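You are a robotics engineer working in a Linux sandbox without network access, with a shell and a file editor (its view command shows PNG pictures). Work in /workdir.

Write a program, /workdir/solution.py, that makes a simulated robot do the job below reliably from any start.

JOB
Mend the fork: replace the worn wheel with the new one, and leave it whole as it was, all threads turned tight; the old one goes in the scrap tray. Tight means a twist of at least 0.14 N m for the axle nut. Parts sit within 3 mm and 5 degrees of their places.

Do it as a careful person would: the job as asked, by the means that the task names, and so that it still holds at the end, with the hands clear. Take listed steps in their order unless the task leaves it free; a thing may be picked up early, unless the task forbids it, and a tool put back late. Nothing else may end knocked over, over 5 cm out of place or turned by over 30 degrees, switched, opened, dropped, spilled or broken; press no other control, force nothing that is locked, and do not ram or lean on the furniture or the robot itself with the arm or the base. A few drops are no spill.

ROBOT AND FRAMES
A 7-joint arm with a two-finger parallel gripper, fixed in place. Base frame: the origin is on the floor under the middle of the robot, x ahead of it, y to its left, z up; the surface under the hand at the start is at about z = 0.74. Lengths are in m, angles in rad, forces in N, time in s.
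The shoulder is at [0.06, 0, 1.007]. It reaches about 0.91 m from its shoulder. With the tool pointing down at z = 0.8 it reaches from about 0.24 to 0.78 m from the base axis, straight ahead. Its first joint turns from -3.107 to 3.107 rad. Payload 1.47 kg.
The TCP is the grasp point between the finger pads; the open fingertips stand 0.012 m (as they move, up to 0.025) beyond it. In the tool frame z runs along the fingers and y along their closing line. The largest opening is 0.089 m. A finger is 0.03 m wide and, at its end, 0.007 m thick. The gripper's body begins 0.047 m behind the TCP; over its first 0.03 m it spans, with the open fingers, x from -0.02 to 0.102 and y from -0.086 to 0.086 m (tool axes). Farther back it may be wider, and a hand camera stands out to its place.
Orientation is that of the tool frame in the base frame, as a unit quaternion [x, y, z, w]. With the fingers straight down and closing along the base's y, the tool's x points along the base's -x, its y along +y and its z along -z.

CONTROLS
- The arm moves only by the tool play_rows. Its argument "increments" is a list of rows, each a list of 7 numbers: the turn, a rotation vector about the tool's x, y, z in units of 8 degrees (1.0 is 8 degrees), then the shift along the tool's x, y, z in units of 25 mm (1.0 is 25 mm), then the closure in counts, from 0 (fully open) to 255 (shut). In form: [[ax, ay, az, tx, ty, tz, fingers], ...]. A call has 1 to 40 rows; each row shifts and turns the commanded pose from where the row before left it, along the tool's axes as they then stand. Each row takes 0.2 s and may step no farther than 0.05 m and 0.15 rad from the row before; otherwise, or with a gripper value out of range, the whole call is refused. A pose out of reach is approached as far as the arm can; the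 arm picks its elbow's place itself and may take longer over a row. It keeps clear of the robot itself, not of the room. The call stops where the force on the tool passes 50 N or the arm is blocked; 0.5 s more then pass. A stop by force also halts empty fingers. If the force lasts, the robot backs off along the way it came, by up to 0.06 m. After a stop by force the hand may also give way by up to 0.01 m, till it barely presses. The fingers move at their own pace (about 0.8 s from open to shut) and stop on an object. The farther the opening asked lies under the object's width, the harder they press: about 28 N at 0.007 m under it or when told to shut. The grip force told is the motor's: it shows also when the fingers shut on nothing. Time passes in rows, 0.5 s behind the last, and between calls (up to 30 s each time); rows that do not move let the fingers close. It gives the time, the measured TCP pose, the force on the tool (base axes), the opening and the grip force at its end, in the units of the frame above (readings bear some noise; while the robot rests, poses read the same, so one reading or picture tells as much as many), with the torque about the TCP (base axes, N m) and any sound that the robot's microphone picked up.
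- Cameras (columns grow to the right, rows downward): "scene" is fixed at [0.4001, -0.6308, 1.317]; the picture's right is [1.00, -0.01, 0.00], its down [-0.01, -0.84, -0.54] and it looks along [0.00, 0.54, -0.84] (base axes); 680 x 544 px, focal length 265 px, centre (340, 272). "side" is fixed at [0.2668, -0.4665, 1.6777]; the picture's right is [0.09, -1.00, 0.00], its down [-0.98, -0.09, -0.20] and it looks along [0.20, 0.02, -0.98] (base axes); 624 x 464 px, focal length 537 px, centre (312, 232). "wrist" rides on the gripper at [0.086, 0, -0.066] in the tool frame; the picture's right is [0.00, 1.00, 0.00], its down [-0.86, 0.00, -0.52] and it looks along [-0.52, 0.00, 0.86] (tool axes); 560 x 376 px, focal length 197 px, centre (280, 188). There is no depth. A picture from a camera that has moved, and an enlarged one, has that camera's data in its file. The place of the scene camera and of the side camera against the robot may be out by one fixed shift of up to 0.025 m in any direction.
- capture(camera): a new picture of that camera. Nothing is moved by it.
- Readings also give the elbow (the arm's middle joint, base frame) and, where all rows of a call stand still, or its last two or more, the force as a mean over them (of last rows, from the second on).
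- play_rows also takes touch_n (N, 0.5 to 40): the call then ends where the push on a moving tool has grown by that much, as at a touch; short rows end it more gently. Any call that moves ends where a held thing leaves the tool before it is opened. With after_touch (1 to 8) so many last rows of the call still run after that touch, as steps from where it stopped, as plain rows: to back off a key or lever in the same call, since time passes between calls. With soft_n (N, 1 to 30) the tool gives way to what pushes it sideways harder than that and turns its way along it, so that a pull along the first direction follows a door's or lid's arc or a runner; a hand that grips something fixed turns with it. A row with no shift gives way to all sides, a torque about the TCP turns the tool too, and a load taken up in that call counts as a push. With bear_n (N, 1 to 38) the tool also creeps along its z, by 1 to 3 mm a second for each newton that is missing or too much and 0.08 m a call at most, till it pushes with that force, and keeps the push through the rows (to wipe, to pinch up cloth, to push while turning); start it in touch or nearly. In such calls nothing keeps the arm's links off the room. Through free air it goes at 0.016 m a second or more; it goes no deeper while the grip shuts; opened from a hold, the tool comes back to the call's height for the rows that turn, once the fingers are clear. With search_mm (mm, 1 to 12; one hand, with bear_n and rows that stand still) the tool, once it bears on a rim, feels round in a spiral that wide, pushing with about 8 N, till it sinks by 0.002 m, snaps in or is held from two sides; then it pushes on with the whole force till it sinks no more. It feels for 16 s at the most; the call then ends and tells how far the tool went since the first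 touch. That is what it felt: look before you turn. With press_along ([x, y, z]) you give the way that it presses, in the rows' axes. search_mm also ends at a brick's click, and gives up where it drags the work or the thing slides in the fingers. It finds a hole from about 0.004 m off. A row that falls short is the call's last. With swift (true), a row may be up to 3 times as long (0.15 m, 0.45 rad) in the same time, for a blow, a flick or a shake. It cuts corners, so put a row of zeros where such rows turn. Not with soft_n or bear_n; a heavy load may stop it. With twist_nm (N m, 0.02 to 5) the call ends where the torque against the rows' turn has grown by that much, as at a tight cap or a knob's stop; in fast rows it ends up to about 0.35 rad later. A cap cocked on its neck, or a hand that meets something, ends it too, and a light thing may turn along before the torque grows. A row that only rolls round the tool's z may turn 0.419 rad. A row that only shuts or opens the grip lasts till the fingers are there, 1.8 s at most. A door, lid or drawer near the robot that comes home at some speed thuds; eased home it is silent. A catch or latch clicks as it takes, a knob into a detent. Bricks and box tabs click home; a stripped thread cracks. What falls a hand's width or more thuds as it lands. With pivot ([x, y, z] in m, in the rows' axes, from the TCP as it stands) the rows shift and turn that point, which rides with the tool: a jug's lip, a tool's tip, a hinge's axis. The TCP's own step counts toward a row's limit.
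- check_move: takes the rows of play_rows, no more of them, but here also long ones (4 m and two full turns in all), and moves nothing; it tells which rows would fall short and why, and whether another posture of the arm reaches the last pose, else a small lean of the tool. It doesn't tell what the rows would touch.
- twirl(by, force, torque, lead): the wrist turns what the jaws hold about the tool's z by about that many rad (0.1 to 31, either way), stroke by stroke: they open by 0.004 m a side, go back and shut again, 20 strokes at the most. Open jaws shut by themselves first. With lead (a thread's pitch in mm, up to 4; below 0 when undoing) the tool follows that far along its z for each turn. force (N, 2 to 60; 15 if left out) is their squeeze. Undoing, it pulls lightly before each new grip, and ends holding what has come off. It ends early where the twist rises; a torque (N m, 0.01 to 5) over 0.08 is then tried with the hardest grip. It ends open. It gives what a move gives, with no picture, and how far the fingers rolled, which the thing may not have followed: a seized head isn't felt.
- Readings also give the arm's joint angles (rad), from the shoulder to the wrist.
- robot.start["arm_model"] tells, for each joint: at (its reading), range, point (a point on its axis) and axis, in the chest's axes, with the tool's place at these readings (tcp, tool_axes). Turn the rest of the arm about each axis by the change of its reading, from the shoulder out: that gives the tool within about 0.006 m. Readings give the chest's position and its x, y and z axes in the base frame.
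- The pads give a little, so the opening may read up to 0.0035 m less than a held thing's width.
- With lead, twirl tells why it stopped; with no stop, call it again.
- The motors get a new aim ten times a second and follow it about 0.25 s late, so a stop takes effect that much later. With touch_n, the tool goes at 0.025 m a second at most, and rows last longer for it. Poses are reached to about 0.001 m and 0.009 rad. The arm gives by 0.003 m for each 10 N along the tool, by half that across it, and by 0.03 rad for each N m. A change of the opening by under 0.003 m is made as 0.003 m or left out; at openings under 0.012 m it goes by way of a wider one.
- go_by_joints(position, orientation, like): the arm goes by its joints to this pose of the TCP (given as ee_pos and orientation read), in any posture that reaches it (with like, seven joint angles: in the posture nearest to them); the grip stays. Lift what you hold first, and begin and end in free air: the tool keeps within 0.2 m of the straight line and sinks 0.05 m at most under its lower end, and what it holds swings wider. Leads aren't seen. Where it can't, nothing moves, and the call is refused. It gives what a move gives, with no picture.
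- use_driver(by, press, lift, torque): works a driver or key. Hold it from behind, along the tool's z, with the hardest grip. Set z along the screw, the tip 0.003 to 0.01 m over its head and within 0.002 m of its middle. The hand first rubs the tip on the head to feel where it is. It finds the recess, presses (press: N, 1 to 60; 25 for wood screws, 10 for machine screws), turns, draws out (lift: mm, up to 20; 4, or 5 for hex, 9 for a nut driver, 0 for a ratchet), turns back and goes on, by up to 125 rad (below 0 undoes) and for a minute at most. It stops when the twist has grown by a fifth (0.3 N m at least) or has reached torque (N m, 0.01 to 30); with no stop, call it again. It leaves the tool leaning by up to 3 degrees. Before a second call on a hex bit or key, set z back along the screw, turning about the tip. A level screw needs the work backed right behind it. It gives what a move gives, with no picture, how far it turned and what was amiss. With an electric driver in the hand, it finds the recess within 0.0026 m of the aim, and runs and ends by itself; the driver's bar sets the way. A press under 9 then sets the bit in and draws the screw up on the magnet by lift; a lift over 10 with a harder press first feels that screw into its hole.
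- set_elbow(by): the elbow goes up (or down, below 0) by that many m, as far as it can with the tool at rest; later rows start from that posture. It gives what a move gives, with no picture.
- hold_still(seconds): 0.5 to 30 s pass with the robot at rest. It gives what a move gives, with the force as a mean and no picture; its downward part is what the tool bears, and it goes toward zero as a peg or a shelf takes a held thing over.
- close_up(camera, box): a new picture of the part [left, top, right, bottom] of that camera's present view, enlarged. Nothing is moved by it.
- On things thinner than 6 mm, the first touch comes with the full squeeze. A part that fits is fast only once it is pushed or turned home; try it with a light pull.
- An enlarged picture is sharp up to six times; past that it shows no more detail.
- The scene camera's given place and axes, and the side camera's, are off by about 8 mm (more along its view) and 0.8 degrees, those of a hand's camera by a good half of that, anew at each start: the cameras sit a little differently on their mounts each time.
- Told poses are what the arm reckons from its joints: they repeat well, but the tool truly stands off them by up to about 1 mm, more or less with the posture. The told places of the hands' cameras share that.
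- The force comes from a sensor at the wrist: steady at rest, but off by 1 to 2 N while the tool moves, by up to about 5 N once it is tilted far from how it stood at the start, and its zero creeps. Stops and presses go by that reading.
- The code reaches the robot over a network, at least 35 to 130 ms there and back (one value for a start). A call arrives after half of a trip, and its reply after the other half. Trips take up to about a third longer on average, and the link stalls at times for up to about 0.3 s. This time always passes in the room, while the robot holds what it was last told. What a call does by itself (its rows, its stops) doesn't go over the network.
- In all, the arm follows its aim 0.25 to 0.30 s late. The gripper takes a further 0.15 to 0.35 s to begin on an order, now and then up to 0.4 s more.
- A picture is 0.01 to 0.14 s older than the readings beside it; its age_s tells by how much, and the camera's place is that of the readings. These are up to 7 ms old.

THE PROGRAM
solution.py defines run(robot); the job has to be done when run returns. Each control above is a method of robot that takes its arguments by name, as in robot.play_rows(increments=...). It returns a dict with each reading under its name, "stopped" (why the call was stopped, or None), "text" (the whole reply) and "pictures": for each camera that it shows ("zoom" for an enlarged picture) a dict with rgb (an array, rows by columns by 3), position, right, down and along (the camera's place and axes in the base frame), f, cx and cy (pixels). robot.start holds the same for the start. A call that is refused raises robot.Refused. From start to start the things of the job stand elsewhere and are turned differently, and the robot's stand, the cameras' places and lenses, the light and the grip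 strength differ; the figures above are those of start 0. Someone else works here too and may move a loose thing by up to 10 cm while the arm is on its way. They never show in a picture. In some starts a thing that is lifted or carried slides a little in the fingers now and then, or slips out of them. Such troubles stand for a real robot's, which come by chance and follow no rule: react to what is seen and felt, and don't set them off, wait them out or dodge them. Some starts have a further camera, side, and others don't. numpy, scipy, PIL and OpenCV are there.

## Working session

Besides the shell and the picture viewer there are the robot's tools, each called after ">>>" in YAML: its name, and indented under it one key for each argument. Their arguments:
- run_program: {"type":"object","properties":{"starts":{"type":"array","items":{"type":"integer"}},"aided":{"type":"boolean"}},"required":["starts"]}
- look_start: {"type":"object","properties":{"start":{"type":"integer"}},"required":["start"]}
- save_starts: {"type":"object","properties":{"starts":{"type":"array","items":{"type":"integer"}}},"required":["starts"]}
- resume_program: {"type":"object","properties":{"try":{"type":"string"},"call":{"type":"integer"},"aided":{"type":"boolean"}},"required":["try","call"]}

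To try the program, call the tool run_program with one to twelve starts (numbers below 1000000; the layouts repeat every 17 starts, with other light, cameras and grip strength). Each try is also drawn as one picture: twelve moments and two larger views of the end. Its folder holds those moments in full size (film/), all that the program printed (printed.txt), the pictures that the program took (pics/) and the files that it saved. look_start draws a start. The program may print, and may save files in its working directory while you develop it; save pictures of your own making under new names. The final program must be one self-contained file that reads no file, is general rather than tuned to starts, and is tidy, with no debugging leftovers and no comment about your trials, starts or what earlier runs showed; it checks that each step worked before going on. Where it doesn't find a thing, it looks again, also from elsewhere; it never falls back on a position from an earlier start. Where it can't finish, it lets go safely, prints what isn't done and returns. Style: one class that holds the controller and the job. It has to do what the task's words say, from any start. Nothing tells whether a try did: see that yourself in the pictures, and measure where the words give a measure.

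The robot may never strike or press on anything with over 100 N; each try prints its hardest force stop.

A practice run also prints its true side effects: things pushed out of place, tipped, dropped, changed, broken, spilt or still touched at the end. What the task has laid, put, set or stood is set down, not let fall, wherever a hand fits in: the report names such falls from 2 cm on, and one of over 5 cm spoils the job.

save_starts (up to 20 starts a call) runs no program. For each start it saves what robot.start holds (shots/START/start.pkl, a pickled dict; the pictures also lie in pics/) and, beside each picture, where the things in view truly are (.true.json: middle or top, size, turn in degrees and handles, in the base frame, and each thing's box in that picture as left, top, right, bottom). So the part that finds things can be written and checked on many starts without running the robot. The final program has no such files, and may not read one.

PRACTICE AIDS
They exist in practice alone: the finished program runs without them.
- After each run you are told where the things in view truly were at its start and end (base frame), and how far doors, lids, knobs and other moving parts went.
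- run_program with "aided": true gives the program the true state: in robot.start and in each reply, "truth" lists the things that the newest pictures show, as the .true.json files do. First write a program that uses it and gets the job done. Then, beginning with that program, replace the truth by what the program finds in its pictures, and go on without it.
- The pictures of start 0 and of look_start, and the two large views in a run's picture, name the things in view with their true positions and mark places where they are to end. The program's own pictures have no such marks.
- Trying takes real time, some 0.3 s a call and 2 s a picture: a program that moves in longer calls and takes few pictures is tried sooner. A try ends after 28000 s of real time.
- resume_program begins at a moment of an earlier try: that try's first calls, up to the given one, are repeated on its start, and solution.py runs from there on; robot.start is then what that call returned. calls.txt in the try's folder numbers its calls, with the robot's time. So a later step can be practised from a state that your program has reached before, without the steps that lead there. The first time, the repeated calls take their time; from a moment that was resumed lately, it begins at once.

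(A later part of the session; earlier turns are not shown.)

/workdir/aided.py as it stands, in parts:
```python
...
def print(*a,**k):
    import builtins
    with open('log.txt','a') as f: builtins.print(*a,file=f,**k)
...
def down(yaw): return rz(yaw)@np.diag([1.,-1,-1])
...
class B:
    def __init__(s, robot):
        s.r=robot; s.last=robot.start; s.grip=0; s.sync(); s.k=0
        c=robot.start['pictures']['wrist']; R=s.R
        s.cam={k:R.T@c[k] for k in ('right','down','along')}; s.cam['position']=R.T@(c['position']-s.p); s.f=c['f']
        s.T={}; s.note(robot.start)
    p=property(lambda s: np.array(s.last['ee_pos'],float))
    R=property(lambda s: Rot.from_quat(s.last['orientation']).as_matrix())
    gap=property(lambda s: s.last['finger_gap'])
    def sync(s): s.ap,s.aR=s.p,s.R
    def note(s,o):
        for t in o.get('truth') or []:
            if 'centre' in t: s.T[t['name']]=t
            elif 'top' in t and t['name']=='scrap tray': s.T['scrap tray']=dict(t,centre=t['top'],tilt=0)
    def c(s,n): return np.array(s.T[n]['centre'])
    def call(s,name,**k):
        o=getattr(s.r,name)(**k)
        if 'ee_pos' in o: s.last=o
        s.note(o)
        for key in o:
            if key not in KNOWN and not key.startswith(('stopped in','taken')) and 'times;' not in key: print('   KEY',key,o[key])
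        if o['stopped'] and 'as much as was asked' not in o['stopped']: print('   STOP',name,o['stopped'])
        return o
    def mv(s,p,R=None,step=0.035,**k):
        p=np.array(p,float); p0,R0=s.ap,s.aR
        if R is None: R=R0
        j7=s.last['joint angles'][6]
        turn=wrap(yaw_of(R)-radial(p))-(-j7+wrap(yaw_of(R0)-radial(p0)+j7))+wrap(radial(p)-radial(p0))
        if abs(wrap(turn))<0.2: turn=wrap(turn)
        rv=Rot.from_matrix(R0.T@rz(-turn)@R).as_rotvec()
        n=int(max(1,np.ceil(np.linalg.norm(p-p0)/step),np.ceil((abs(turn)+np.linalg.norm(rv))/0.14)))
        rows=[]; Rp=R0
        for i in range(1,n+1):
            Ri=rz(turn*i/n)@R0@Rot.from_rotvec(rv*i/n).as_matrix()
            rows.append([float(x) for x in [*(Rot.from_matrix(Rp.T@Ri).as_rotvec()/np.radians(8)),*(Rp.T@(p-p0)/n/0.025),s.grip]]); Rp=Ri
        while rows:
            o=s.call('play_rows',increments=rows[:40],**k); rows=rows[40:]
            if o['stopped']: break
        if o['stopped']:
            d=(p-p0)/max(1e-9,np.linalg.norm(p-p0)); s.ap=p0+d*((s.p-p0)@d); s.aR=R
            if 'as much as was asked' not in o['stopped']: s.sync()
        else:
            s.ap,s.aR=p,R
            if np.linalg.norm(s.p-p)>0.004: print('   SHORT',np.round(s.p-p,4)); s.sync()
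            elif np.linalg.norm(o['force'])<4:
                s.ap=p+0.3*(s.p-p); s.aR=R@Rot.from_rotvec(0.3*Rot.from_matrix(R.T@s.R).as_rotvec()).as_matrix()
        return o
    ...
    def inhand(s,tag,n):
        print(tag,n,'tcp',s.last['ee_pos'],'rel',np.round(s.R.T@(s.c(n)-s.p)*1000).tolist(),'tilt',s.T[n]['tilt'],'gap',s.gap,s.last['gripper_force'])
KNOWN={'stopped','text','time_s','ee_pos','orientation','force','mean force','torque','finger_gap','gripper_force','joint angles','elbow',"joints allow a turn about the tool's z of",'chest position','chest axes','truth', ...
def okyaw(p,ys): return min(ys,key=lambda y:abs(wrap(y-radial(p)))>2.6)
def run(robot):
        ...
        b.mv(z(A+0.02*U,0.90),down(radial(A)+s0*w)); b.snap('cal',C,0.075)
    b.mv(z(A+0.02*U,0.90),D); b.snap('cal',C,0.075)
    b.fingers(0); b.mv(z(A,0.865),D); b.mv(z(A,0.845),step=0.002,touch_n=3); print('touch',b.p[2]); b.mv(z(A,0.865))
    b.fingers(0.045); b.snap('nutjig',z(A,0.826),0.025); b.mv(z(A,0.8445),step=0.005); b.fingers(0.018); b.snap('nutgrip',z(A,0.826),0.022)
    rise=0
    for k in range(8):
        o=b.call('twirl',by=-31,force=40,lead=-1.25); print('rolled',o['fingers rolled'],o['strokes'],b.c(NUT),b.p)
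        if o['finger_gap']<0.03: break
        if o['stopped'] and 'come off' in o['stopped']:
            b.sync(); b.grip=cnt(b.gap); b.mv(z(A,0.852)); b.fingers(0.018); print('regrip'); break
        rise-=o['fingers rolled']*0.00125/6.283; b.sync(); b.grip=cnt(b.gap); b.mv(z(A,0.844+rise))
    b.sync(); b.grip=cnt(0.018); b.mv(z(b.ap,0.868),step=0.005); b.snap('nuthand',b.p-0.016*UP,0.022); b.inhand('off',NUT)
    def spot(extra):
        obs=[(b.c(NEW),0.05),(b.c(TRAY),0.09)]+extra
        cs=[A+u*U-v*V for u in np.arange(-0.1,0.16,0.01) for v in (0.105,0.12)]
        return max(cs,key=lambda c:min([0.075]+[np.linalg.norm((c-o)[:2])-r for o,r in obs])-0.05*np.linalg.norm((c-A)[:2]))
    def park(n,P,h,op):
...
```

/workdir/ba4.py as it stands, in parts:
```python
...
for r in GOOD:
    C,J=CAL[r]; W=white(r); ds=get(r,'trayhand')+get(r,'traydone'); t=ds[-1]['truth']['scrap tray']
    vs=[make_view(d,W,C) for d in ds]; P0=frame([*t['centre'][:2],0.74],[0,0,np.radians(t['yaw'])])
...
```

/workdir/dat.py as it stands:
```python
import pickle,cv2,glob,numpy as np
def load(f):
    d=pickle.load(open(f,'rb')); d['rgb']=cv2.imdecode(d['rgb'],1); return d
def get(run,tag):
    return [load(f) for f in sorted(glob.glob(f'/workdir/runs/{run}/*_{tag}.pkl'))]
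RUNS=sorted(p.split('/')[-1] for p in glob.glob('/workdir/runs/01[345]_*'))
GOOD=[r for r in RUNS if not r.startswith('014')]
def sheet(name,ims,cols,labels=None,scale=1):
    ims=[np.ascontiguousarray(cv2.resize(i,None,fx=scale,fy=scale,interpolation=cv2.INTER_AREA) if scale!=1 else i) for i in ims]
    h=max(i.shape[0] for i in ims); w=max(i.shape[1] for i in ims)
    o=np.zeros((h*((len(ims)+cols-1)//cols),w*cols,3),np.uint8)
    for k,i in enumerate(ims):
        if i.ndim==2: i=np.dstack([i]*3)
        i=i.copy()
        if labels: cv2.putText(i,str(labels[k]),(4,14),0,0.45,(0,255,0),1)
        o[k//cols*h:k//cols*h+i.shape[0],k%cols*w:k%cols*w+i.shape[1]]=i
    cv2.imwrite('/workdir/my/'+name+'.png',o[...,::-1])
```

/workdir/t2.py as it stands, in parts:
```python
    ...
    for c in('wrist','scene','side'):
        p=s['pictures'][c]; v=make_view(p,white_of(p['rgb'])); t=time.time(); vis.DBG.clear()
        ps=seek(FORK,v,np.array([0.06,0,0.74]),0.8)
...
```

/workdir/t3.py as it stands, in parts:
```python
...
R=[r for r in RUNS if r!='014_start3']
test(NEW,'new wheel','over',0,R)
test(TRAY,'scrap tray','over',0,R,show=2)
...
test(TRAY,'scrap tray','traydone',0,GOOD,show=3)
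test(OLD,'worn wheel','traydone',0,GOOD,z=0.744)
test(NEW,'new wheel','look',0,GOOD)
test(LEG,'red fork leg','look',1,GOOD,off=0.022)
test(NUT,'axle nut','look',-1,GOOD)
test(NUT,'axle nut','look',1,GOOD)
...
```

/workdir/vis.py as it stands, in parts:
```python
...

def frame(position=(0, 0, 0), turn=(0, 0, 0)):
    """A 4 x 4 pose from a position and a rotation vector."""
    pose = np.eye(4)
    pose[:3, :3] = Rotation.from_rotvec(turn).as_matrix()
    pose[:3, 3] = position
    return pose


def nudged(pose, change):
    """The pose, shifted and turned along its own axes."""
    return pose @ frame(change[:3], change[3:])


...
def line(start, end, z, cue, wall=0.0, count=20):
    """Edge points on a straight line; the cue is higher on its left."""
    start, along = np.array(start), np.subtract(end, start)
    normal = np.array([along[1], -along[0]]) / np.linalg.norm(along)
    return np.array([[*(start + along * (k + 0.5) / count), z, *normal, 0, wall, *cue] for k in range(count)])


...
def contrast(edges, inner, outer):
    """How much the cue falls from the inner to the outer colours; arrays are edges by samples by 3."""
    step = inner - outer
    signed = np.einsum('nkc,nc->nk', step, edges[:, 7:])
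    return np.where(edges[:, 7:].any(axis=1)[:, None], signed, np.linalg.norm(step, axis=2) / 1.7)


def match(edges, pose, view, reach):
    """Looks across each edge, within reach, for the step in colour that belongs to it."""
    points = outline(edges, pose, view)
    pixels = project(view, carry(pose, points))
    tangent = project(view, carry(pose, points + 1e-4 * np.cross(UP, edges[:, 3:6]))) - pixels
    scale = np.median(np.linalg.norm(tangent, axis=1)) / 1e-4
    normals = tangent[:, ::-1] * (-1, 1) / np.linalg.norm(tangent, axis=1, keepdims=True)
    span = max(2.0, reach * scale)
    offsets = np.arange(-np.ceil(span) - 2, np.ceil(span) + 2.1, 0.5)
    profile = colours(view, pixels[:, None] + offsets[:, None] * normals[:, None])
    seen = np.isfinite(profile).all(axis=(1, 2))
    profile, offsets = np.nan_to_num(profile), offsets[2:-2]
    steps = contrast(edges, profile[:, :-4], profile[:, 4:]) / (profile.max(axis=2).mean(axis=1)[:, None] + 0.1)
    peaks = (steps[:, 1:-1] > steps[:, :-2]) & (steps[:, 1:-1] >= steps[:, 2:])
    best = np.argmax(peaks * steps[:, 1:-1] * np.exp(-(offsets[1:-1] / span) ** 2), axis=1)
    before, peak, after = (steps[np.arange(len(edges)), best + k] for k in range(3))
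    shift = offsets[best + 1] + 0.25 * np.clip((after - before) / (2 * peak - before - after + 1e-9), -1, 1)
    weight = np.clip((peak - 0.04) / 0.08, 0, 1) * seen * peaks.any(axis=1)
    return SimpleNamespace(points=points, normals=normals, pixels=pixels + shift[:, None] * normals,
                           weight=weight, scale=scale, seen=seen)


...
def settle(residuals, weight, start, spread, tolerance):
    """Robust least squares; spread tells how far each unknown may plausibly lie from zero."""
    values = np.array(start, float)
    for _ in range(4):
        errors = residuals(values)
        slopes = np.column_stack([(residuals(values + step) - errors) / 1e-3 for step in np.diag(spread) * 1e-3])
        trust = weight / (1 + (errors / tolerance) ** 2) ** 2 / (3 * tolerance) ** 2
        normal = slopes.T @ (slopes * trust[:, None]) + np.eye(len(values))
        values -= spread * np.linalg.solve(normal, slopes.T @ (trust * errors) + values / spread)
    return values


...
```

View /workdir/my/t.png

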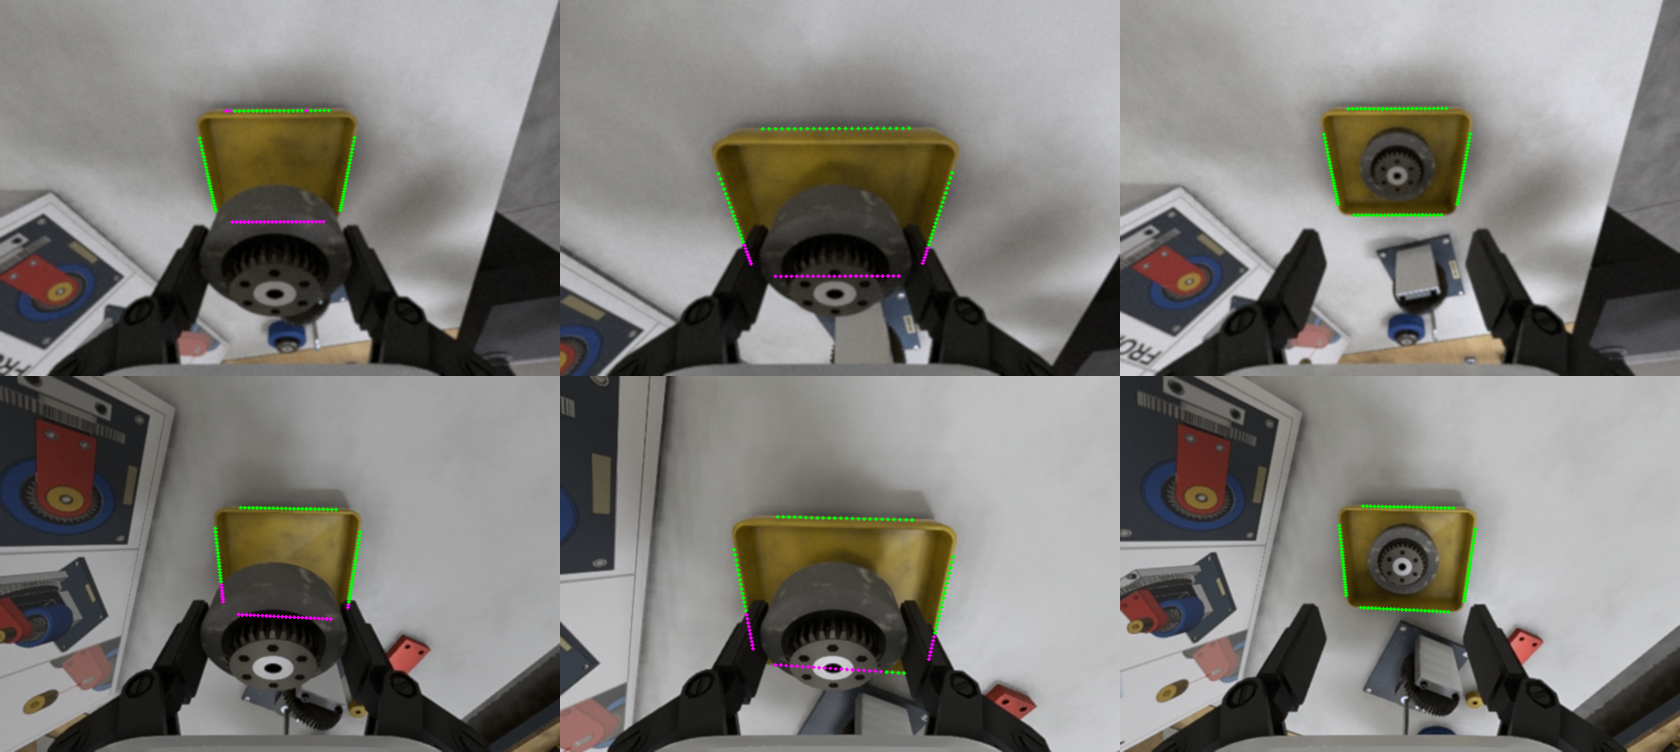

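```bash
cd /workdir && cat > main.py <<'E'
"""Replaces the worn wheel of a fork that stands in its holder.

Things are found by fitting models of their edges to pictures. The wrist camera is first calibrated on the
fork itself. Every part is measured before it is gripped and again in the fingers, and is lowered by touch.
Poses are 4 x 4 matrices in the base frame. The fork's frame has its origin on the table under the axle and
its x along the leg; a part's frame has its origin at the foot of its bore.
"""
from itertools import product
from types import SimpleNamespace

import cv2
import numpy as np
from scipy import ndimage
from scipy.spatial.transform import Rotation

UP = np.array([0.0, 0.0, 1.0])
TABLE = 0.74                # roughly; the true height is felt
OPEN = 0.0887               # the widest opening of the fingers
TIPS = 0.0248               # the shut fingertips stand this far beyond the TCP
ROLL_LIMIT = 2.7            # of the last joint, with a margin
REACH, WRIST = 0.708, 0.247  # from the shoulder to the wrist, and from there to the TCP
CARRY_HEIGHT = 0.135        # of the TCP over the table: a held part clears the fork
LOOKOUT_HEIGHT = 0.30       # the fingers clear all that stands on the table
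AXLE_TOP = 0.0862
TRAY_FLOOR = 0.004
PITCH = 0.00125
TIGHT = 0.16                # N m, with a margin over what the job asks
GOOD_FIT = 0.55             # the share of a model's edges that must be seen
MAP_CELL, MAP_CELLS = 0.004, 220

# Colour cues, as weights on white-balanced red, green and blue. ANY takes a step in any colour.
RED = (1.0, -1.5, 0.5)
YELLOW = (-0.1, 1.1, -1.0)
BLUE = (-1.0, 0.0, 1.0)
LIGHT = (1 / 3, 1 / 3, 1 / 3)
DARK = (-1 / 3, -1 / 3, -1 / 3)
ANY = (0.0, 0.0, 0.0)


# ---------------------------------------------------------------- poses

def wrap(angle):
    return (angle + np.pi) % (2 * np.pi) - np.pi


def frame(position=(0, 0, 0), turn=(0, 0, 0)):
    """A pose from a position and a rotation vector."""
    pose = np.eye(4)
    pose[:3, :3] = Rotation.from_rotvec(turn).as_matrix()
    pose[:3, 3] = position
    return pose


def pointing_down(position, yaw):
    return frame(position, yaw * UP) @ frame(turn=(np.pi, 0, 0))


def between(first, second):
    """The second pose in the frame of the first."""
    return np.linalg.inv(first) @ second


def nudged(pose, change):
    """The pose, shifted and turned along its own axes."""
    return pose @ frame(change[:3], change[3:])


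def lifted(pose, height):
    return frame(height * UP) @ pose


def at_height(pose, z):
    return lifted(pose, z - pose[2, 3])


def apply(pose, points):
    return np.asarray(points) @ pose[:3, :3].T + pose[:3, 3]


def turn_of(pose):
    return Rotation.from_matrix(pose[:3, :3]).as_rotvec()


def yaw_of(pose):
    return np.arctan2(pose[1, 0], pose[0, 0])


def tilt_of(pose):
    return np.arccos(min(1.0, abs(pose[2, 2])))


def distance(first, second):
    return np.linalg.norm(first[:3, 3] - second[:3, 3])


# ---------------------------------------------------------------- models

def arc(radius, z, cue, wall=0.0, centre=(0, 0), span=(0, 2 * np.pi), count=40):
    """Edge points (place, outward normal, height of the wall below, cue) on a circle; the cue is higher inside."""
    angles = span[0] + (span[1] - span[0]) * (np.arange(count) + 0.5) / count
    return np.array([[centre[0] + radius * c, centre[1] + radius * s, z, c, s, 0, wall, *cue]
                     for c, s in zip(np.cos(angles), np.sin(angles))])


def line(start, end, z, cue, wall, count=24):
    """Edge points on a straight line; the cue is higher on its left."""
    start, along = np.array(start), np.subtract(end, start)
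    normal = np.array([along[1], -along[0]]) / np.linalg.norm(along)
    return np.array([[*(start + along * (k + 0.5) / count), z, *normal, 0, wall, *cue] for k in range(count)])


def rectangle(x0, x1, half, z, cue, corner):
    """Edge points on the top of a block, without its corners."""
    return np.vstack([line((x0 + corner, -half), (x1 - corner, -half), z, cue, z),
                      line((x1, corner - half), (x1, half - corner), z, cue, z),
                      line((x1 - corner, half), (x0 + corner, half), z, cue, z),
                      line((x0, half - corner), (x0, corner - half), z, cue, z)])


def raised(edges, height):
    return edges + np.eye(10)[2] * height


def corners(block):
    x0, x1, half, top = block
    return np.array(list(product((x0, x1), (-half, half), (0, top))))


NUT_TOP = np.vstack([arc(0.01275, 0.013, YELLOW, count=61), arc(0.00434, 0.013, ANY, count=30)])
LEG_TOP = np.vstack([arc(0.0179, 0.01, RED, 0.01, span=(np.pi / 2, 1.5 * np.pi), count=28),
                     line((0, -0.0179), (0.061, -0.0179), 0.01, RED, 0.01),
                     line((0.0621, -0.017), (0.0621, 0.017), 0.01, RED, 0.01, count=20),
                     line((0.061, 0.0179), (0, 0.0179), 0.01, RED, 0.01),
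                     arc(0.0035, 0.01, ANY, centre=(0.0533, -0.01), count=14),
                     arc(0.0035, 0.01, ANY, centre=(0.0533, 0.01), count=14)])
HUB = np.vstack([arc(0.00427, 0.035, DARK, count=30), arc(0.00964, 0.035, LIGHT)])
ALL_YAWS = np.arange(72) * np.pi / 36

# edges: what is fitted; patch: x, z and radius of a ring that shows the cue; grid, yaws: how it is searched
# for; blocks: its bulk, as x from, x to, half width and top; grip: the TCP's place when it is held; width and
# opening: of the fingers on it and around it; seat: the height of its foot in the fork.
NUT = SimpleNamespace(
    name='axle nut', patch=(0, 0.013, 0.0085), cue=YELLOW, grid=0.0015, yaws=[0.0],
    edges=np.vstack([arc(0.01275, 0.013, YELLOW, 0.0105, count=61), arc(0.00434, 0.013, ANY, count=30)]),
    blocks=[(-0.013, 0.013, 0.013, 0.013)], grip=(0, 0, 0.0273), width=0.0257, opening=0.048, seat=0.077)
LEG = SimpleNamespace(
    name='fork leg', patch=(0.026, 0.01, 0.011), cue=RED, grid=0.003, yaws=ALL_YAWS,
    edges=np.vstack([LEG_TOP, arc(0.00453, 0.01, ANY, count=20)]),
    blocks=[(-0.018, 0.062, 0.018, 0.01)], grip=(0.024, 0, 0.0265), width=0.036, opening=0.056, seat=0.067)
NEW = SimpleNamespace(
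    name='new wheel', patch=(0, 0.0235, 0.032), cue=BLUE, grid=0.0025, yaws=[0.0],
    edges=np.vstack([HUB, arc(0.027, 0.0238, np.negative(BLUE), count=50), arc(0.03785, 0.0224, BLUE, 0.021, count=50)]),
    blocks=[(-0.038, 0.038, 0.038, 0.035)], grip=(0, 0, 0.021), width=0.0756, opening=OPEN, seat=0.031)
OLD = SimpleNamespace(**dict(
    vars(NEW), name='worn wheel', patch=(0, 0.035, 0.007), cue=LIGHT,
    edges=np.vstack([HUB, arc(0.027, 0.0238, DARK, count=50), arc(0.03785, 0.0224, ANY, 0.021, count=50)])))
TRAY = SimpleNamespace(
    name='scrap tray', patch=(0, 0.02, 0.048), cue=YELLOW, grid=0.005, yaws=ALL_YAWS[:36],
    edges=rectangle(-0.0565, 0.0565, 0.0673, 0.0275, YELLOW, 0.014), blocks=[(-0.0575, 0.0575, 0.0675, 0.028)])
FORK = SimpleNamespace(
    name='fork', patch=(0.038, 0.077, 0.008), cue=RED, grid=0.003, yaws=ALL_YAWS,
    edges=np.vstack([rectangle(-0.049, 0.0992, 0.0555, 0.0074, DARK, 0.002),
                     raised(LEG_TOP, LEG.seat), raised(NUT_TOP, NUT.seat)]),
    blocks=[(-0.049, 0.099, 0.056, 0.008), (-0.038, 0.038, 0.038, 0.06), (-0.018, 0.105, 0.02, 0.096),
            (0.06, 0.105, 0.04, 0.085)])


def hand_points(gap):
    """Points on the outside of the fingers and under the gripper's body, in the tool frame."""
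    fingers = [(x, side * (gap / 2 + out), z) for x, side, (out, z) in
               product((-0.015, 0.015), (-1, 1), ((0.007, 0.022), (0.014, 0.0), (0.03, -0.025)))]
    return np.array(fingers + list(product(np.linspace(-0.02, 0.11, 7), np.linspace(-0.086, 0.086, 9), [-0.047])))


# ---------------------------------------------------------------- pictures

def white_of(picture):
    """The colour of the bright, nearly grey surfaces that fill much of a wide picture."""
    pixels = picture['rgb'][::4, ::4].reshape(-1, 3) + 1.0
    pixels = pixels[pixels.sum(axis=1) >= np.median(pixels.sum(axis=1))]
    tint = np.ptp(pixels, axis=1) / pixels.max(axis=1)
    return np.median(pixels[tint <= np.quantile(tint, 0.7)], axis=0)


def make_view(picture, white, correction=np.eye(4)):
    told = np.eye(4)
    told[:3] = np.column_stack([picture[key] for key in ('right', 'down', 'along', 'position')])
    image = cv2.GaussianBlur((picture['rgb'] / white).astype(np.float32), (0, 0), 0.7)
    return SimpleNamespace(image=image, told=told, pose=told @ correction, f=picture['f'],
                           centre=np.array([picture['cx'], picture['cy']]) - 0.5)


def project(view, points):
    local = (points - view.pose[:3, 3]) @ view.pose[:3, :3]
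    return view.centre + view.f * local[..., :2] / np.maximum(local[..., 2:], 1e-3)


def colours(view, pixels):
    """The colours at a grid of pixels; NaN outside the picture."""
    return cv2.remap(view.image, pixels.astype(np.float32), None, cv2.INTER_LINEAR,
                     borderMode=cv2.BORDER_CONSTANT, borderValue=(np.nan,) * 3)


def contrast(edges, inner, outer):
    """How much each edge's cue falls from the inner colours to the outer ones (edges by samples by 3)."""
    step = inner - outer
    signed = np.einsum('nkc,nc->nk', step, edges[:, 7:])
    return np.where(edges[:, 7:].any(axis=1)[:, None], signed, np.linalg.norm(step, axis=2) / 1.7)


def seek(thing, view, around, radius, most=3):
    """The likeliest poses of a level thing near a point, with its foot at that point's height; best first."""
    steps = np.arange(-radius, radius, thing.grid)
    places = np.stack(np.meshgrid(steps, steps, [0.0]), axis=-1).reshape(-1, 3)
    places = around + places[np.linalg.norm(places, axis=1) <= radius]
    ring = arc(thing.patch[2], thing.patch[1], ANY, count=10)[:, :3]
    shown = np.concatenate([colours(view, project(view, some[:, None] + ring))
                            for some in np.array_split(places, len(places) // 30000 + 1)])
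    share = np.mean(shown @ thing.cue > 0.25 * (shown.max(axis=2) + 0.1), axis=1)
    places = places[np.argsort(-share)[:min(30000, np.sum(share >= 0.5))]]
    if not len(places):
        return []
    edges, scores = thing.edges[::3], []
    for yaw in thing.yaws:
        turn = frame(turn=yaw * UP)
        points = places[:, None] + apply(turn, edges[:, :3] - (thing.patch[0], 0, 0))
        normals = apply(turn, edges[:, 3:6])
        points[..., 2] -= edges[:, 6] * (np.sum((view.pose[:3, 3] - points) * normals, axis=2) > 0)
        inner, outer = (colours(view, project(view, points + side * thing.grid * normals)).swapaxes(0, 1)
                        for side in (-1, 1))
        step = contrast(edges, inner, outer) / (np.maximum(inner, outer).max(axis=2) + 0.1)
        scores.append(np.clip(np.nan_to_num(step) / 0.3, -0.5, 1).mean(axis=0))
    yaws, scores, poses = np.asarray(thing.yaws)[np.argmax(scores, axis=0)], np.max(scores, axis=0), []
    while len(poses) < most and scores.max() > 0.25:
        best = np.argmax(scores)
        poses.append(frame(places[best], yaws[best] * UP) @ frame((-thing.patch[0], 0, 0)))
        scores[np.linalg.norm(places - places[best], axis=1) < 0.03] = 0
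    return poses


def match(edges, pose, view, reach):
    """Looks across each edge, within reach, for the step in colour that belongs to it."""
    eye = between(pose, view.pose)[:3, 3]
    facing = np.sum((eye - edges[:, :3]) * edges[:, 3:6], axis=1) > 0
    points = edges[:, :3] - np.outer(edges[:, 6] * facing, UP)      # a wall in view ends at its foot
    pixels = project(view, apply(pose, points))
    tangents = project(view, apply(pose, points + 1e-4 * np.cross(UP, edges[:, 3:6]))) - pixels
    lengths = np.linalg.norm(tangents, axis=1, keepdims=True) + 1e-9
    normals, scale = tangents[:, ::-1] * (-1, 1) / lengths, np.median(lengths) / 1e-4
    span = np.clip(reach * scale, 2, 80)
    offsets = np.arange(-np.ceil(span) - 2, np.ceil(span) + 2.1, 0.5)
    profile = colours(view, pixels[:, None] + offsets[:, None] * normals[:, None])
    inside = np.isfinite(profile).all(axis=(1, 2))
    profile, offsets = np.nan_to_num(profile), offsets[3:-3]
    steps = contrast(edges, profile[:, :-4], profile[:, 4:]) / (profile.max(axis=2).mean(axis=1)[:, None] + 0.1)
    peaks = (steps[:, 1:-1] > steps[:, :-2]) & (steps[:, 1:-1] >= steps[:, 2:])
    best = np.argmax(peaks * steps[:, 1:-1] * np.exp(-(offsets / span) ** 2), axis=1)
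    before, peak, after = (steps[np.arange(len(edges)), best + k] for k in range(3))
    shift = offsets[best] + 0.25 * np.clip((after - before) / (2 * peak - before - after + 1e-9), -1, 1)
    weights = np.clip((peak - 0.04) / 0.08, 0, 1) * inside * peaks.any(axis=1)
    return SimpleNamespace(points=points, normals=normals, pixels=pixels + shift[:, None] * normals,
                           weights=weights, scale=scale)


def misses(found, pose, view):
    """How far, in metres, the edges lie from the steps that were found for them."""
    return np.sum((project(view, apply(pose, found.points)) - found.pixels) * found.normals, axis=1) / found.scale


def settle(errors_of, weights, start, spread, tolerance):
    """Robust least squares; spread tells how far each unknown may plausibly lie from zero."""
    values, spread = np.array(start, float), np.array(spread)
    for _ in range(4):
        errors = errors_of(values)
        slopes = np.column_stack([(errors_of(values + step) - errors) / 1e-3 for step in np.diag(spread) * 1e-3])
        trust = weights / (1 + (errors / tolerance) ** 2) ** 2 / (3 * tolerance) ** 2
        normal = slopes.T @ (slopes * trust[:, None]) + np.eye(len(values))
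        values -= spread * np.linalg.solve(normal, slopes.T @ (trust * errors) + values / spread)
    return values


def fit(thing, pose, view, depth=0.004, tilt=0.04):
    """Refines a thing's pose on its edges; gives it with the share of the edges that agree."""
    spread = (0.005, 0.005, depth, tilt, tilt, 0.08 if len(thing.yaws) > 1 else 1e-5)
    change = np.zeros(6)
    for reach in (max(0.004, 2 * thing.grid), 0.004, 0.0025, 0.0015, 0.001, 0.0007):
        found = match(thing.edges, nudged(pose, change), view, reach)
        change = settle(lambda values: misses(found, nudged(pose, values), view), found.weights, change, spread,
                        max(0.4 * reach, 0.8 / found.scale))
    pose = nudged(pose, change)
    close = np.abs(misses(found, pose, view)) < max(0.0005, 0.25 * thing.grid, 1 / found.scale)
    return pose, float(np.mean(found.weights * close))


def best_fit(thing, guesses, view, enough=1.0, **freedom):
    """The best of the fits from several guesses, or the first that is good enough."""
    best = (None, 0.0)
    for guess in guesses:
        best = max(best, fit(thing, guess, view, **freedom), key=lambda result: result[1])
        if best[1] >= enough:
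            break
    return best


def calibrate(views, poses):
    """The camera's correction and the fork's pose that agree with the fork as fitted in each view."""
    found = [match(FORK.edges, pose, view, 0.0008) for view, pose in zip(views, poses)]
    middle = frame(np.mean([pose[:3, 3] for pose in poses], axis=0), yaw_of(poses[-1]) * UP)

    def errors_of(values):
        for view in views:
            view.pose = nudged(view.told, values[:6])
        return np.concatenate([misses(f, nudged(middle, values[6:]), view) for f, view in zip(found, views)])

    weights, values = np.concatenate([f.weights for f in found]), np.zeros(12)
    for tolerance in (0.02, 0.004, 0.001, 0.0004):
        values = settle(errors_of, weights, values, [0.008] * 3 + [0.012] * 3 + [0.01] * 3 + [1e-5, 1e-5, 0.05], tolerance)
    agreement = np.average(np.abs(errors_of(values)) < 0.0007, weights=weights)
    return frame(values[:3], values[3:6]), nudged(middle, values[6:]), agreement


def map_table(view, fork, known):
    """For a grid in the fork's frame, the distance to the nearest clutter or table edge; negative beyond it."""
    light = cv2.GaussianBlur(view.image.mean(axis=2), (0, 0), 0.7)
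    slope = np.hypot(*np.gradient(np.log(light + 0.02)))
    tint = np.ptp(view.image, axis=2) / (view.image.max(axis=2) + 0.1)
    clutter = ((slope > 0.035) | (tint > 0.2) | (light < 0.35)).astype(np.uint8)
    for thing, pose in known:
        for x0, x1, half, top in thing.blocks:
            outline = project(view, apply(pose, corners((x0 - 0.01, x1 + 0.01, half + 0.01, top))))
            cv2.fillConvexPoly(clutter, cv2.convexHull(outline.astype(np.int32)), 0)
    labels = ndimage.label(clutter)[0]
    clutter[np.bincount(labels.ravel())[labels] < 20] = 0
    steps = (np.arange(MAP_CELLS) - MAP_CELLS // 2) * MAP_CELL
    grid = apply(fork, np.stack(np.meshgrid(steps, steps, [0.0], indexing='ij'), axis=-1)[:, :, 0])
    bare = cv2.remap(clutter, project(view, grid).astype(np.float32), None, cv2.INTER_NEAREST, borderValue=1) == 0
    labels = ndimage.label(ndimage.binary_opening(bare, iterations=4))[0]
    bare = labels == labels[MAP_CELLS // 2, MAP_CELLS // 2]
    return (ndimage.distance_transform_edt(bare) - ndimage.distance_transform_edt(~bare)) * MAP_CELL


# ---------------------------------------------------------------- the robot

class ForkRepair:
    """The controller and the job. InterruptedError marks a mishap that calls for another try at the same
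    part, RuntimeError one that ends the job."""

    def __init__(self, robot):
        self.robot = robot
        self.reading = robot.start
        self.aim = self.tool
        self.closure = 0
        self.shoulder = np.add(robot.start['chest position'], robot.start['arm_model']['point'][1])
        picture = robot.start['pictures']['wrist']
        self.white = white_of(picture)
        self.lens = make_view(picture, self.white)
        self.camera_on_tool = between(self.tool, self.lens.told)
        self.correction = np.eye(4)
        self.table = TABLE
        self.fork = None
        self.room = None
        self.where = {}         # the last known pose of each loose thing, by name
        self.taken_spots = []   # places on the table where something unseen was in the way
        self.held = None
        self.in_hand = None     # the held part's pose in the tool frame

    # ------------------------------------------------------------ moving

    @property
    def tool(self):
        return frame(self.reading['ee_pos'], Rotation.from_quat(self.reading['orientation']).as_rotvec())

    @property
    def working_yaw(self):
        """The hand's yaw at the fork: the fingers close across the leg, the camera is on the open side."""
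        return yaw_of(self.fork) + np.pi

    def bearing(self, pose):
        return np.arctan2(pose[1, 3] - self.shoulder[1], pose[0, 3] - self.shoulder[0])

    def roll(self, pose):
        """How far the last joint is turned from the middle of its range at this pose."""
        return wrap(yaw_of(pose) - self.bearing(pose))

    def within_reach(self, pose):
        """The pose, leaning outward about the TCP as far as the arm needs to get there."""
        offset = pose[:3, 3] - self.shoulder
        excess = np.hypot(*offset[:2]) - np.sqrt(REACH ** 2 - (offset[2] + WRIST) ** 2)
        lean = np.arcsin(np.clip(excess / WRIST, 0, 0.6))
        leaning = frame(turn=lean * np.cross(offset, UP) / np.hypot(*offset[:2])) @ pose
        leaning[:3, 3] = pose[:3, 3]
        return leaning

    def command(self, control, **arguments):
        self.reading = getattr(self.robot, control)(**arguments)
        if self.held and self.reading['finger_gap'] < self.held.width - 0.004:
            self.lose_part()
        return self.reading['stopped']

    def lose_part(self):
        part, self.held, self.aim = self.held, None, self.tool
        self.where[part.name] = at_height(self.tool @ self.in_hand, self.table)
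        raise InterruptedError(f'the {part.name} slipped out of the fingers')

    def rows_to(self, goal, step):
        """Rows along a straight line, turning the way round that keeps the last joint in its range."""
        start, wound = self.aim, -self.reading['joint angles'][6]
        spin = self.roll(goal) - wound - wrap(self.roll(start) - wound) + wrap(self.bearing(goal) - self.bearing(start))
        if abs(wrap(spin)) < 0.2:
            spin = wrap(spin)
        lean = turn_of(between(frame(turn=spin * UP) @ start, goal))
        count = int(max(1, np.ceil(distance(start, goal) / step), np.ceil((abs(spin) + np.linalg.norm(lean)) / 0.14)))
        rows, last = [], start
        for share in np.arange(1, count + 1) / count:
            pose = frame(turn=share * spin * UP) @ start @ frame(turn=share * lean)
            pose[:3, 3] = (1 - share) * start[:3, 3] + share * goal[:3, 3]
            change, last = between(last, pose), pose
            rows.append([*(turn_of(change) / np.radians(8)).tolist(), *(change[:3, 3] / 0.025).tolist(), self.closure])
        return rows

    def move(self, pose, step=0.03, **guard):
        """Goes straight to a pose; tells whether it got there without being stopped."""
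        goal = self.within_reach(pose)
        for _ in range(2):
            start, rows = self.aim[:3, 3], self.rows_to(goal, step)
            for first in range(0, len(rows), 40):
                stopped = self.command('play_rows', increments=rows[first:first + 40], **guard)
                if stopped:
                    self.aim = self.tool
                    if 'as much as was asked' in stopped:       # a touch leaves the aim on its line
                        way = (goal[:3, 3] - start) / (np.linalg.norm(goal[:3, 3] - start) + 1e-9)
                        self.aim[:3, :3] = goal[:3, :3]
                        self.aim[:3, 3] = start + way * ((self.aim[:3, 3] - start) @ way)
                    return False
            error = between(goal, self.tool)
            if np.linalg.norm(error[:3, 3]) < 0.002 and np.linalg.norm(turn_of(error)) < 0.02:
                self.aim = goal @ frame(0.3 * error[:3, 3], 0.3 * turn_of(error))
                return True
            self.aim = self.tool
        return distance(goal, self.tool) < 0.004

    def rise(self, height=CARRY_HEIGHT):
        if self.aim[2, 3] < self.table + height - 0.002:
            self.move(at_height(self.aim, self.table + height), step=0.02)

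    def travel(self, pose):
        """Goes to a pose at or over the carrying height: up, across, down."""
        height = max(pose[2, 3], self.aim[2, 3], self.table + CARRY_HEIGHT)
        self.rise(height - self.table)
        self.move(at_height(pose, height))
        if height > pose[2, 3] + 0.002:
            self.move(pose)

    def set_fingers(self, gap):
        self.closure = int(np.clip(round(255 * (1 - gap / OPEN)), 0, 255))
        self.command('play_rows', increments=[[0, 0, 0, 0, 0, 0, self.closure]])

    def grips(self, part):
        return abs(self.reading['finger_gap'] - part.width) < 0.003 and self.reading['gripper_force'] > 8

    # ------------------------------------------------------------ looking

    def look(self):
        return make_view(self.robot.capture(camera='wrist')['pictures']['wrist'], self.white, self.correction)

    def zoom(self, thing, pose, margin=0.008):
        """An enlarged picture of the place where a thing is expected."""
        self.lens.pose = self.tool @ self.camera_on_tool @ self.correction
        points = apply(pose, thing.edges[:, :3])
        pixels = project(self.lens, np.vstack([points + side * margin * axis for side in (-1, 1) for axis in np.eye(3)]))
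        size = np.array(self.lens.image.shape[1::-1])
        half = size / 2 * np.clip(np.max(np.ptp(pixels, axis=0) / size) * 1.1, 1 / 6, 1)
        middle = np.clip((pixels.min(axis=0) + pixels.max(axis=0)) / 2, half, size - half)
        reply = self.robot.close_up(camera='wrist', box=[int(edge) for edge in (*(middle - half), *(middle + half))])
        return make_view(reply['pictures']['zoom'], self.white, self.correction)

    def measure(self, thing, pose, least=GOOD_FIT):
        """The exact pose of a thing that is about at this pose, or None if it isn't there."""
        guesses = [lifted(pose, height) for height in (0, 0.004, -0.004)]
        pose, quality = best_fit(thing, guesses, self.zoom(thing, pose), enough=0.65)
        return pose if quality >= least else None

    def measure_fork(self, rough, radius):
        """The fork's pose as the camera sees it now, and that view; the camera's height may be off."""
        view = self.zoom(FORK, rough, radius)
        around = apply(rough, (FORK.patch[0], 0, 0))
        guesses = [pose for height in (0, -0.01, 0.01) for pose in seek(FORK, view, around + height * UP, 2 * radius, 1)]
        pose, quality = best_fit(FORK, guesses, view, depth=0.01, tilt=0.02)
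        return (pose if quality >= GOOD_FIT else None), view

    def measure_in_hand(self):
        """Updates the held part's pose in the fingers; tells whether it was seen."""
        pose = self.tool @ self.in_hand
        slides = [self.tool @ frame((x, 0, z)) @ frame(self.in_hand[:3, 3], (0, tip, 0)) @ frame(turn=turn_of(self.in_hand))
                  for tip, x, z in product((0, 0.15, -0.15), (0, 0.005, -0.005), (0, 0.004, 0.008))]
        pose, quality = best_fit(self.held, slides, self.zoom(self.held, pose), enough=0.7, tilt=0.08)
        if quality >= GOOD_FIT:
            self.in_hand = between(self.tool, pose)
        return quality >= GOOD_FIT

    def lookouts(self, thing):
        """Poses to look from: over where the thing was, from several sides, then over the whole table."""
        places = [apply(self.fork, (x, -0.08, LOOKOUT_HEIGHT)) for x in (-0.08, 0.08, 0.2)]
        if thing.name in self.where:
            x, y, _ = apply(self.where[thing.name], (thing.patch[0], 0, 0))
            places = [(x, y, self.table + height) for height in (CARRY_HEIGHT + 0.005, 0.24)] + places
        for place in places:
            bearing = self.bearing(frame(place))
            first = np.clip(wrap(self.working_yaw - bearing), -ROLL_LIMIT, ROLL_LIMIT)
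            for roll in (first, first - 2.2 * np.sign(first)):
                yield pointing_down(place, bearing + roll)

    def spot(self, thing, view):
        """Finds a thing in a wide view, on the table or on the fork; None if it isn't there."""
        last = self.where.get(thing.name, self.fork)
        on_fork = [] if thing is TRAY else [(self.fork[:3, 3] + height * UP, 0.09) for height in (0.03, 0.055, 0.08)]
        floor = at_height(last, self.table)[:3, 3]
        for around, radius in [(floor, 0.14), (floor, 0.35)] + on_fork:
            for guess in seek(thing, view, around, radius, 2):
                pose = self.measure(thing, guess)
                if pose is not None and pose[2, 3] > self.table - 0.006 and (
                        thing is TRAY or self.room_at(pose[None, :3, 3])[0] > -0.03):
                    return pose
        return None

    def locate(self, thing):
        """Finds a loose thing, looking from one place after another."""
        for lookout in self.lookouts(thing):
            self.travel(lookout)
            pose = self.measure(thing, self.where[thing.name]) if thing.name in self.where else None
            if pose is None:
                pose = self.spot(thing, self.look())
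            if pose is not None:
                self.where[thing.name] = pose
                return pose
        raise RuntimeError(f'the {thing.name} was not found')

    # ------------------------------------------------------------ keeping clear

    def room_at(self, points):
        cells = apply(np.linalg.inv(self.fork), points)[:, :2] / MAP_CELL + MAP_CELLS // 2
        return ndimage.map_coordinates(self.room, cells.T, order=1, mode='nearest')

    def clearance(self, points, *ignored):
        """How far these points stay from the fork, the loose things, the clutter and the table's edge."""
        gaps = [np.min(self.room_at(points) + 0.6 * (points[:, 2] - self.table))]
        obstacles = [(thing, self.where[thing.name]) for thing in (NUT, LEG, NEW, OLD, TRAY)
                     if thing.name in self.where and all(thing is not other for other in ignored)]
        for thing, pose in [(FORK, self.fork)] + obstacles + [(NEW, spot) for spot in self.taken_spots]:
            x, y, z = apply(np.linalg.inv(pose), points).T
            gaps += [np.min(np.max([x0 - x, x - x1, np.abs(y) - half, z - top], axis=0)) for x0, x1, half, top in thing.blocks]
        return min(gaps)

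    def roomiest(self, poses, gap, *ignored):
        """These tool poses in order of merit: first room for the hand, then little turning."""
        def merit(pose):
            room = self.clearance(apply(self.within_reach(pose), hand_points(gap)), *ignored)
            return min(room, 0.02) - 0.002 * abs(wrap(yaw_of(pose) - self.working_yaw))
        return sorted((pose for pose in poses if abs(self.roll(pose)) <= ROLL_LIMIT), key=merit, reverse=True)

    # ------------------------------------------------------------ handling parts

    def seat(self, part):
        return lifted(self.fork, part.seat)

    def on_axle(self, pose):
        return np.linalg.norm(between(self.fork, pose)[:2, 3]) < 0.003 and tilt_of(pose) < 0.1

    def grasp_of(self, part, pose, yaw):
        """The tool's pose for holding a part: square to it, at about this yaw."""
        level = frame(pose[:3, 3], yaw_of(pose) * UP)
        base = at_height(pose if tilt_of(pose) > 0.05 else level, max(pose[2, 3], self.table))
        turn = wrap(yaw - yaw_of(pose))
        return base @ pointing_down(part.grip, np.pi * round(turn / np.pi) if part is LEG else turn)

    def approach(self, part, attempt):
        """Brings the open fingers round a part; gives the part's pose, or None if it has moved or is blocked."""
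        pose = self.locate(part)
        if self.on_axle(pose):
            yaw = self.working_yaw
        else:
            grasps = [self.grasp_of(part, pose, yaw) for yaw in self.working_yaw + ALL_YAWS[::3]]
            grasps = self.roomiest(grasps, part.opening, part)
            yaw = yaw_of(grasps[min(3 * attempt, len(grasps) - 1)])
        self.set_fingers(part.opening)
        self.travel(at_height(self.grasp_of(part, pose, yaw), self.table + CARRY_HEIGHT))
        for height in (part.blocks[0][3] + 0.008, 0.0):
            grasp = self.grasp_of(part, pose, yaw)
            self.move(grasp @ frame((0, 0, -height)), step=0.005, touch_n=5)
            expected, pose = pose, self.measure(part, pose, least=0.45)
            if pose is None or distance(pose, expected) > 0.005:
                return None
        return pose if distance(self.tool, grasp) < 0.003 else None

    def take(self, part):
        """Grips a part wherever it lies and lifts it."""
        for attempt in range(5):
            pose = self.approach(part, attempt)
            if pose is not None:
                self.set_fingers(part.width - 0.008)
                if self.grips(part):
                    return self.lift(part, pose)
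                self.set_fingers(part.opening)
        raise RuntimeError(f'the {part.name} could not be gripped')

    def lift(self, part, pose):
        self.held, self.in_hand = part, between(self.tool, pose)
        self.measure_in_hand()
        if not self.move(at_height(self.aim, self.table + CARRY_HEIGHT), step=0.005, touch_n=15):
            self.move(at_height(self.aim, self.table + part.grip[2] + (pose[2, 3] - self.table)), step=0.003, touch_n=6)
            self.release()
            raise InterruptedError(f'the {part.name} does not come free')

    def holding_at(self, pose):
        """The tool's pose that puts the held part at this pose."""
        return pose @ np.linalg.inv(self.in_hand)

    def turned_for(self, pose, yaw):
        """A pose for a round part that lets the hand keep this yaw."""
        return pose @ frame(turn=(yaw - yaw_of(self.holding_at(pose))) * UP)

    def foot_over(self, pose):
        return (self.tool @ self.in_hand)[2, 3] - pose[2, 3]

    def bring_over(self, pose, height):
        """Brings the held part over a pose; tells whether it hangs there free and well seen."""
        self.travel(at_height(self.holding_at(pose), self.table + CARRY_HEIGHT))
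        self.measure_in_hand()
        free = self.move(lifted(self.holding_at(pose), height), step=0.005, touch_n=5)
        return self.measure_in_hand() and free

    def lower_onto(self, pose, force):
        """Lowers the held part till it bears; gives how high over the pose it then is."""
        self.move(lifted(self.holding_at(pose), -0.006), step=0.002, touch_n=force)
        return self.foot_over(pose)

    def release(self, gap=None):
        part, self.held = self.held, None
        self.where[part.name] = self.tool @ self.in_hand
        self.set_fingers(gap or part.opening)
        self.rise()

    def parking_spot(self, part):
        """A bare place on the table near the fork, with room for the part and the hand."""
        outline = np.vstack([corners(part.blocks[0]), [part.grip]]) * (1, 1, 0)

        def merit(pose):
            tool = self.grasp_of(part, pose, self.working_yaw)
            if abs(self.roll(tool)) > ROLL_LIMIT or tilt_of(self.within_reach(lifted(tool, 0.11))) > 0.01:
                return -np.inf
            room = min(self.clearance(apply(pose, outline), part) - 0.025,
                       self.clearance(apply(tool, hand_points(part.opening)), part))
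            return min(room, 0.02) - 0.04 * distance(pose, self.fork)

        places = product(np.arange(-0.2, 0.24, 0.01), np.arange(-0.2, 0.06, 0.01), [0.0])
        return max((self.fork @ frame(place) for place in places), key=merit)

    def park(self, part):
        """Sets the held part down on the table."""
        for _ in range(3):
            spot = self.parking_spot(part)
            pose = self.turned_for(spot, self.working_yaw)
            self.bring_over(pose, 0.012)
            if self.foot_over(pose) < 0.018 and self.lower_onto(pose, 3) < 0.005:
                return self.release()
            self.taken_spots.append(spot)
        raise RuntimeError(f'no place was found to set the {part.name} down')

    def transfer(self, part, put):
        """Takes a part and puts it somewhere, anew after each mishap."""
        for _ in range(4):
            try:
                if not self.held:
                    self.take(part)
                return put(part)
            except InterruptedError as mishap:
                print(f'Trying again: {mishap}.')
        raise RuntimeError(f'the {part.name} could not be put in its place')

    # ------------------------------------------------------------ the steps of the job

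    def fork_candidates(self):
        """Rough poses of the fork: from the first pictures, then from new ones with the hand elsewhere."""
        pictures = self.robot.start['pictures']
        for bearing in (0.0, 0.8, -0.8, 1.6, -1.6, None):
            fits = []
            for picture in pictures.values():
                view = make_view(picture, white_of(picture))
                fits += [fit(FORK, pose, view, depth=0.015, tilt=0.01)
                         for pose in seek(FORK, view, np.append(self.shoulder[:2], TABLE), 0.8)]
            for pose, quality in sorted(fits, key=lambda result: -result[1])[:3]:
                if quality > 0.4:
                    yield frame((*pose[:2, 3], TABLE), yaw_of(pose) * UP)
            if bearing is not None:
                x, y = self.shoulder[:2] + 0.42 * np.array([np.cos(bearing), np.sin(bearing)])
                self.travel(pointing_down((x, y, TABLE + LOOKOUT_HEIGHT), bearing + 2.4))
                pictures = {name: self.robot.capture(camera=name)['pictures'][name] for name in pictures}

    def find_fork(self):
        """Finds the fork and gives a wide picture of the table round it."""
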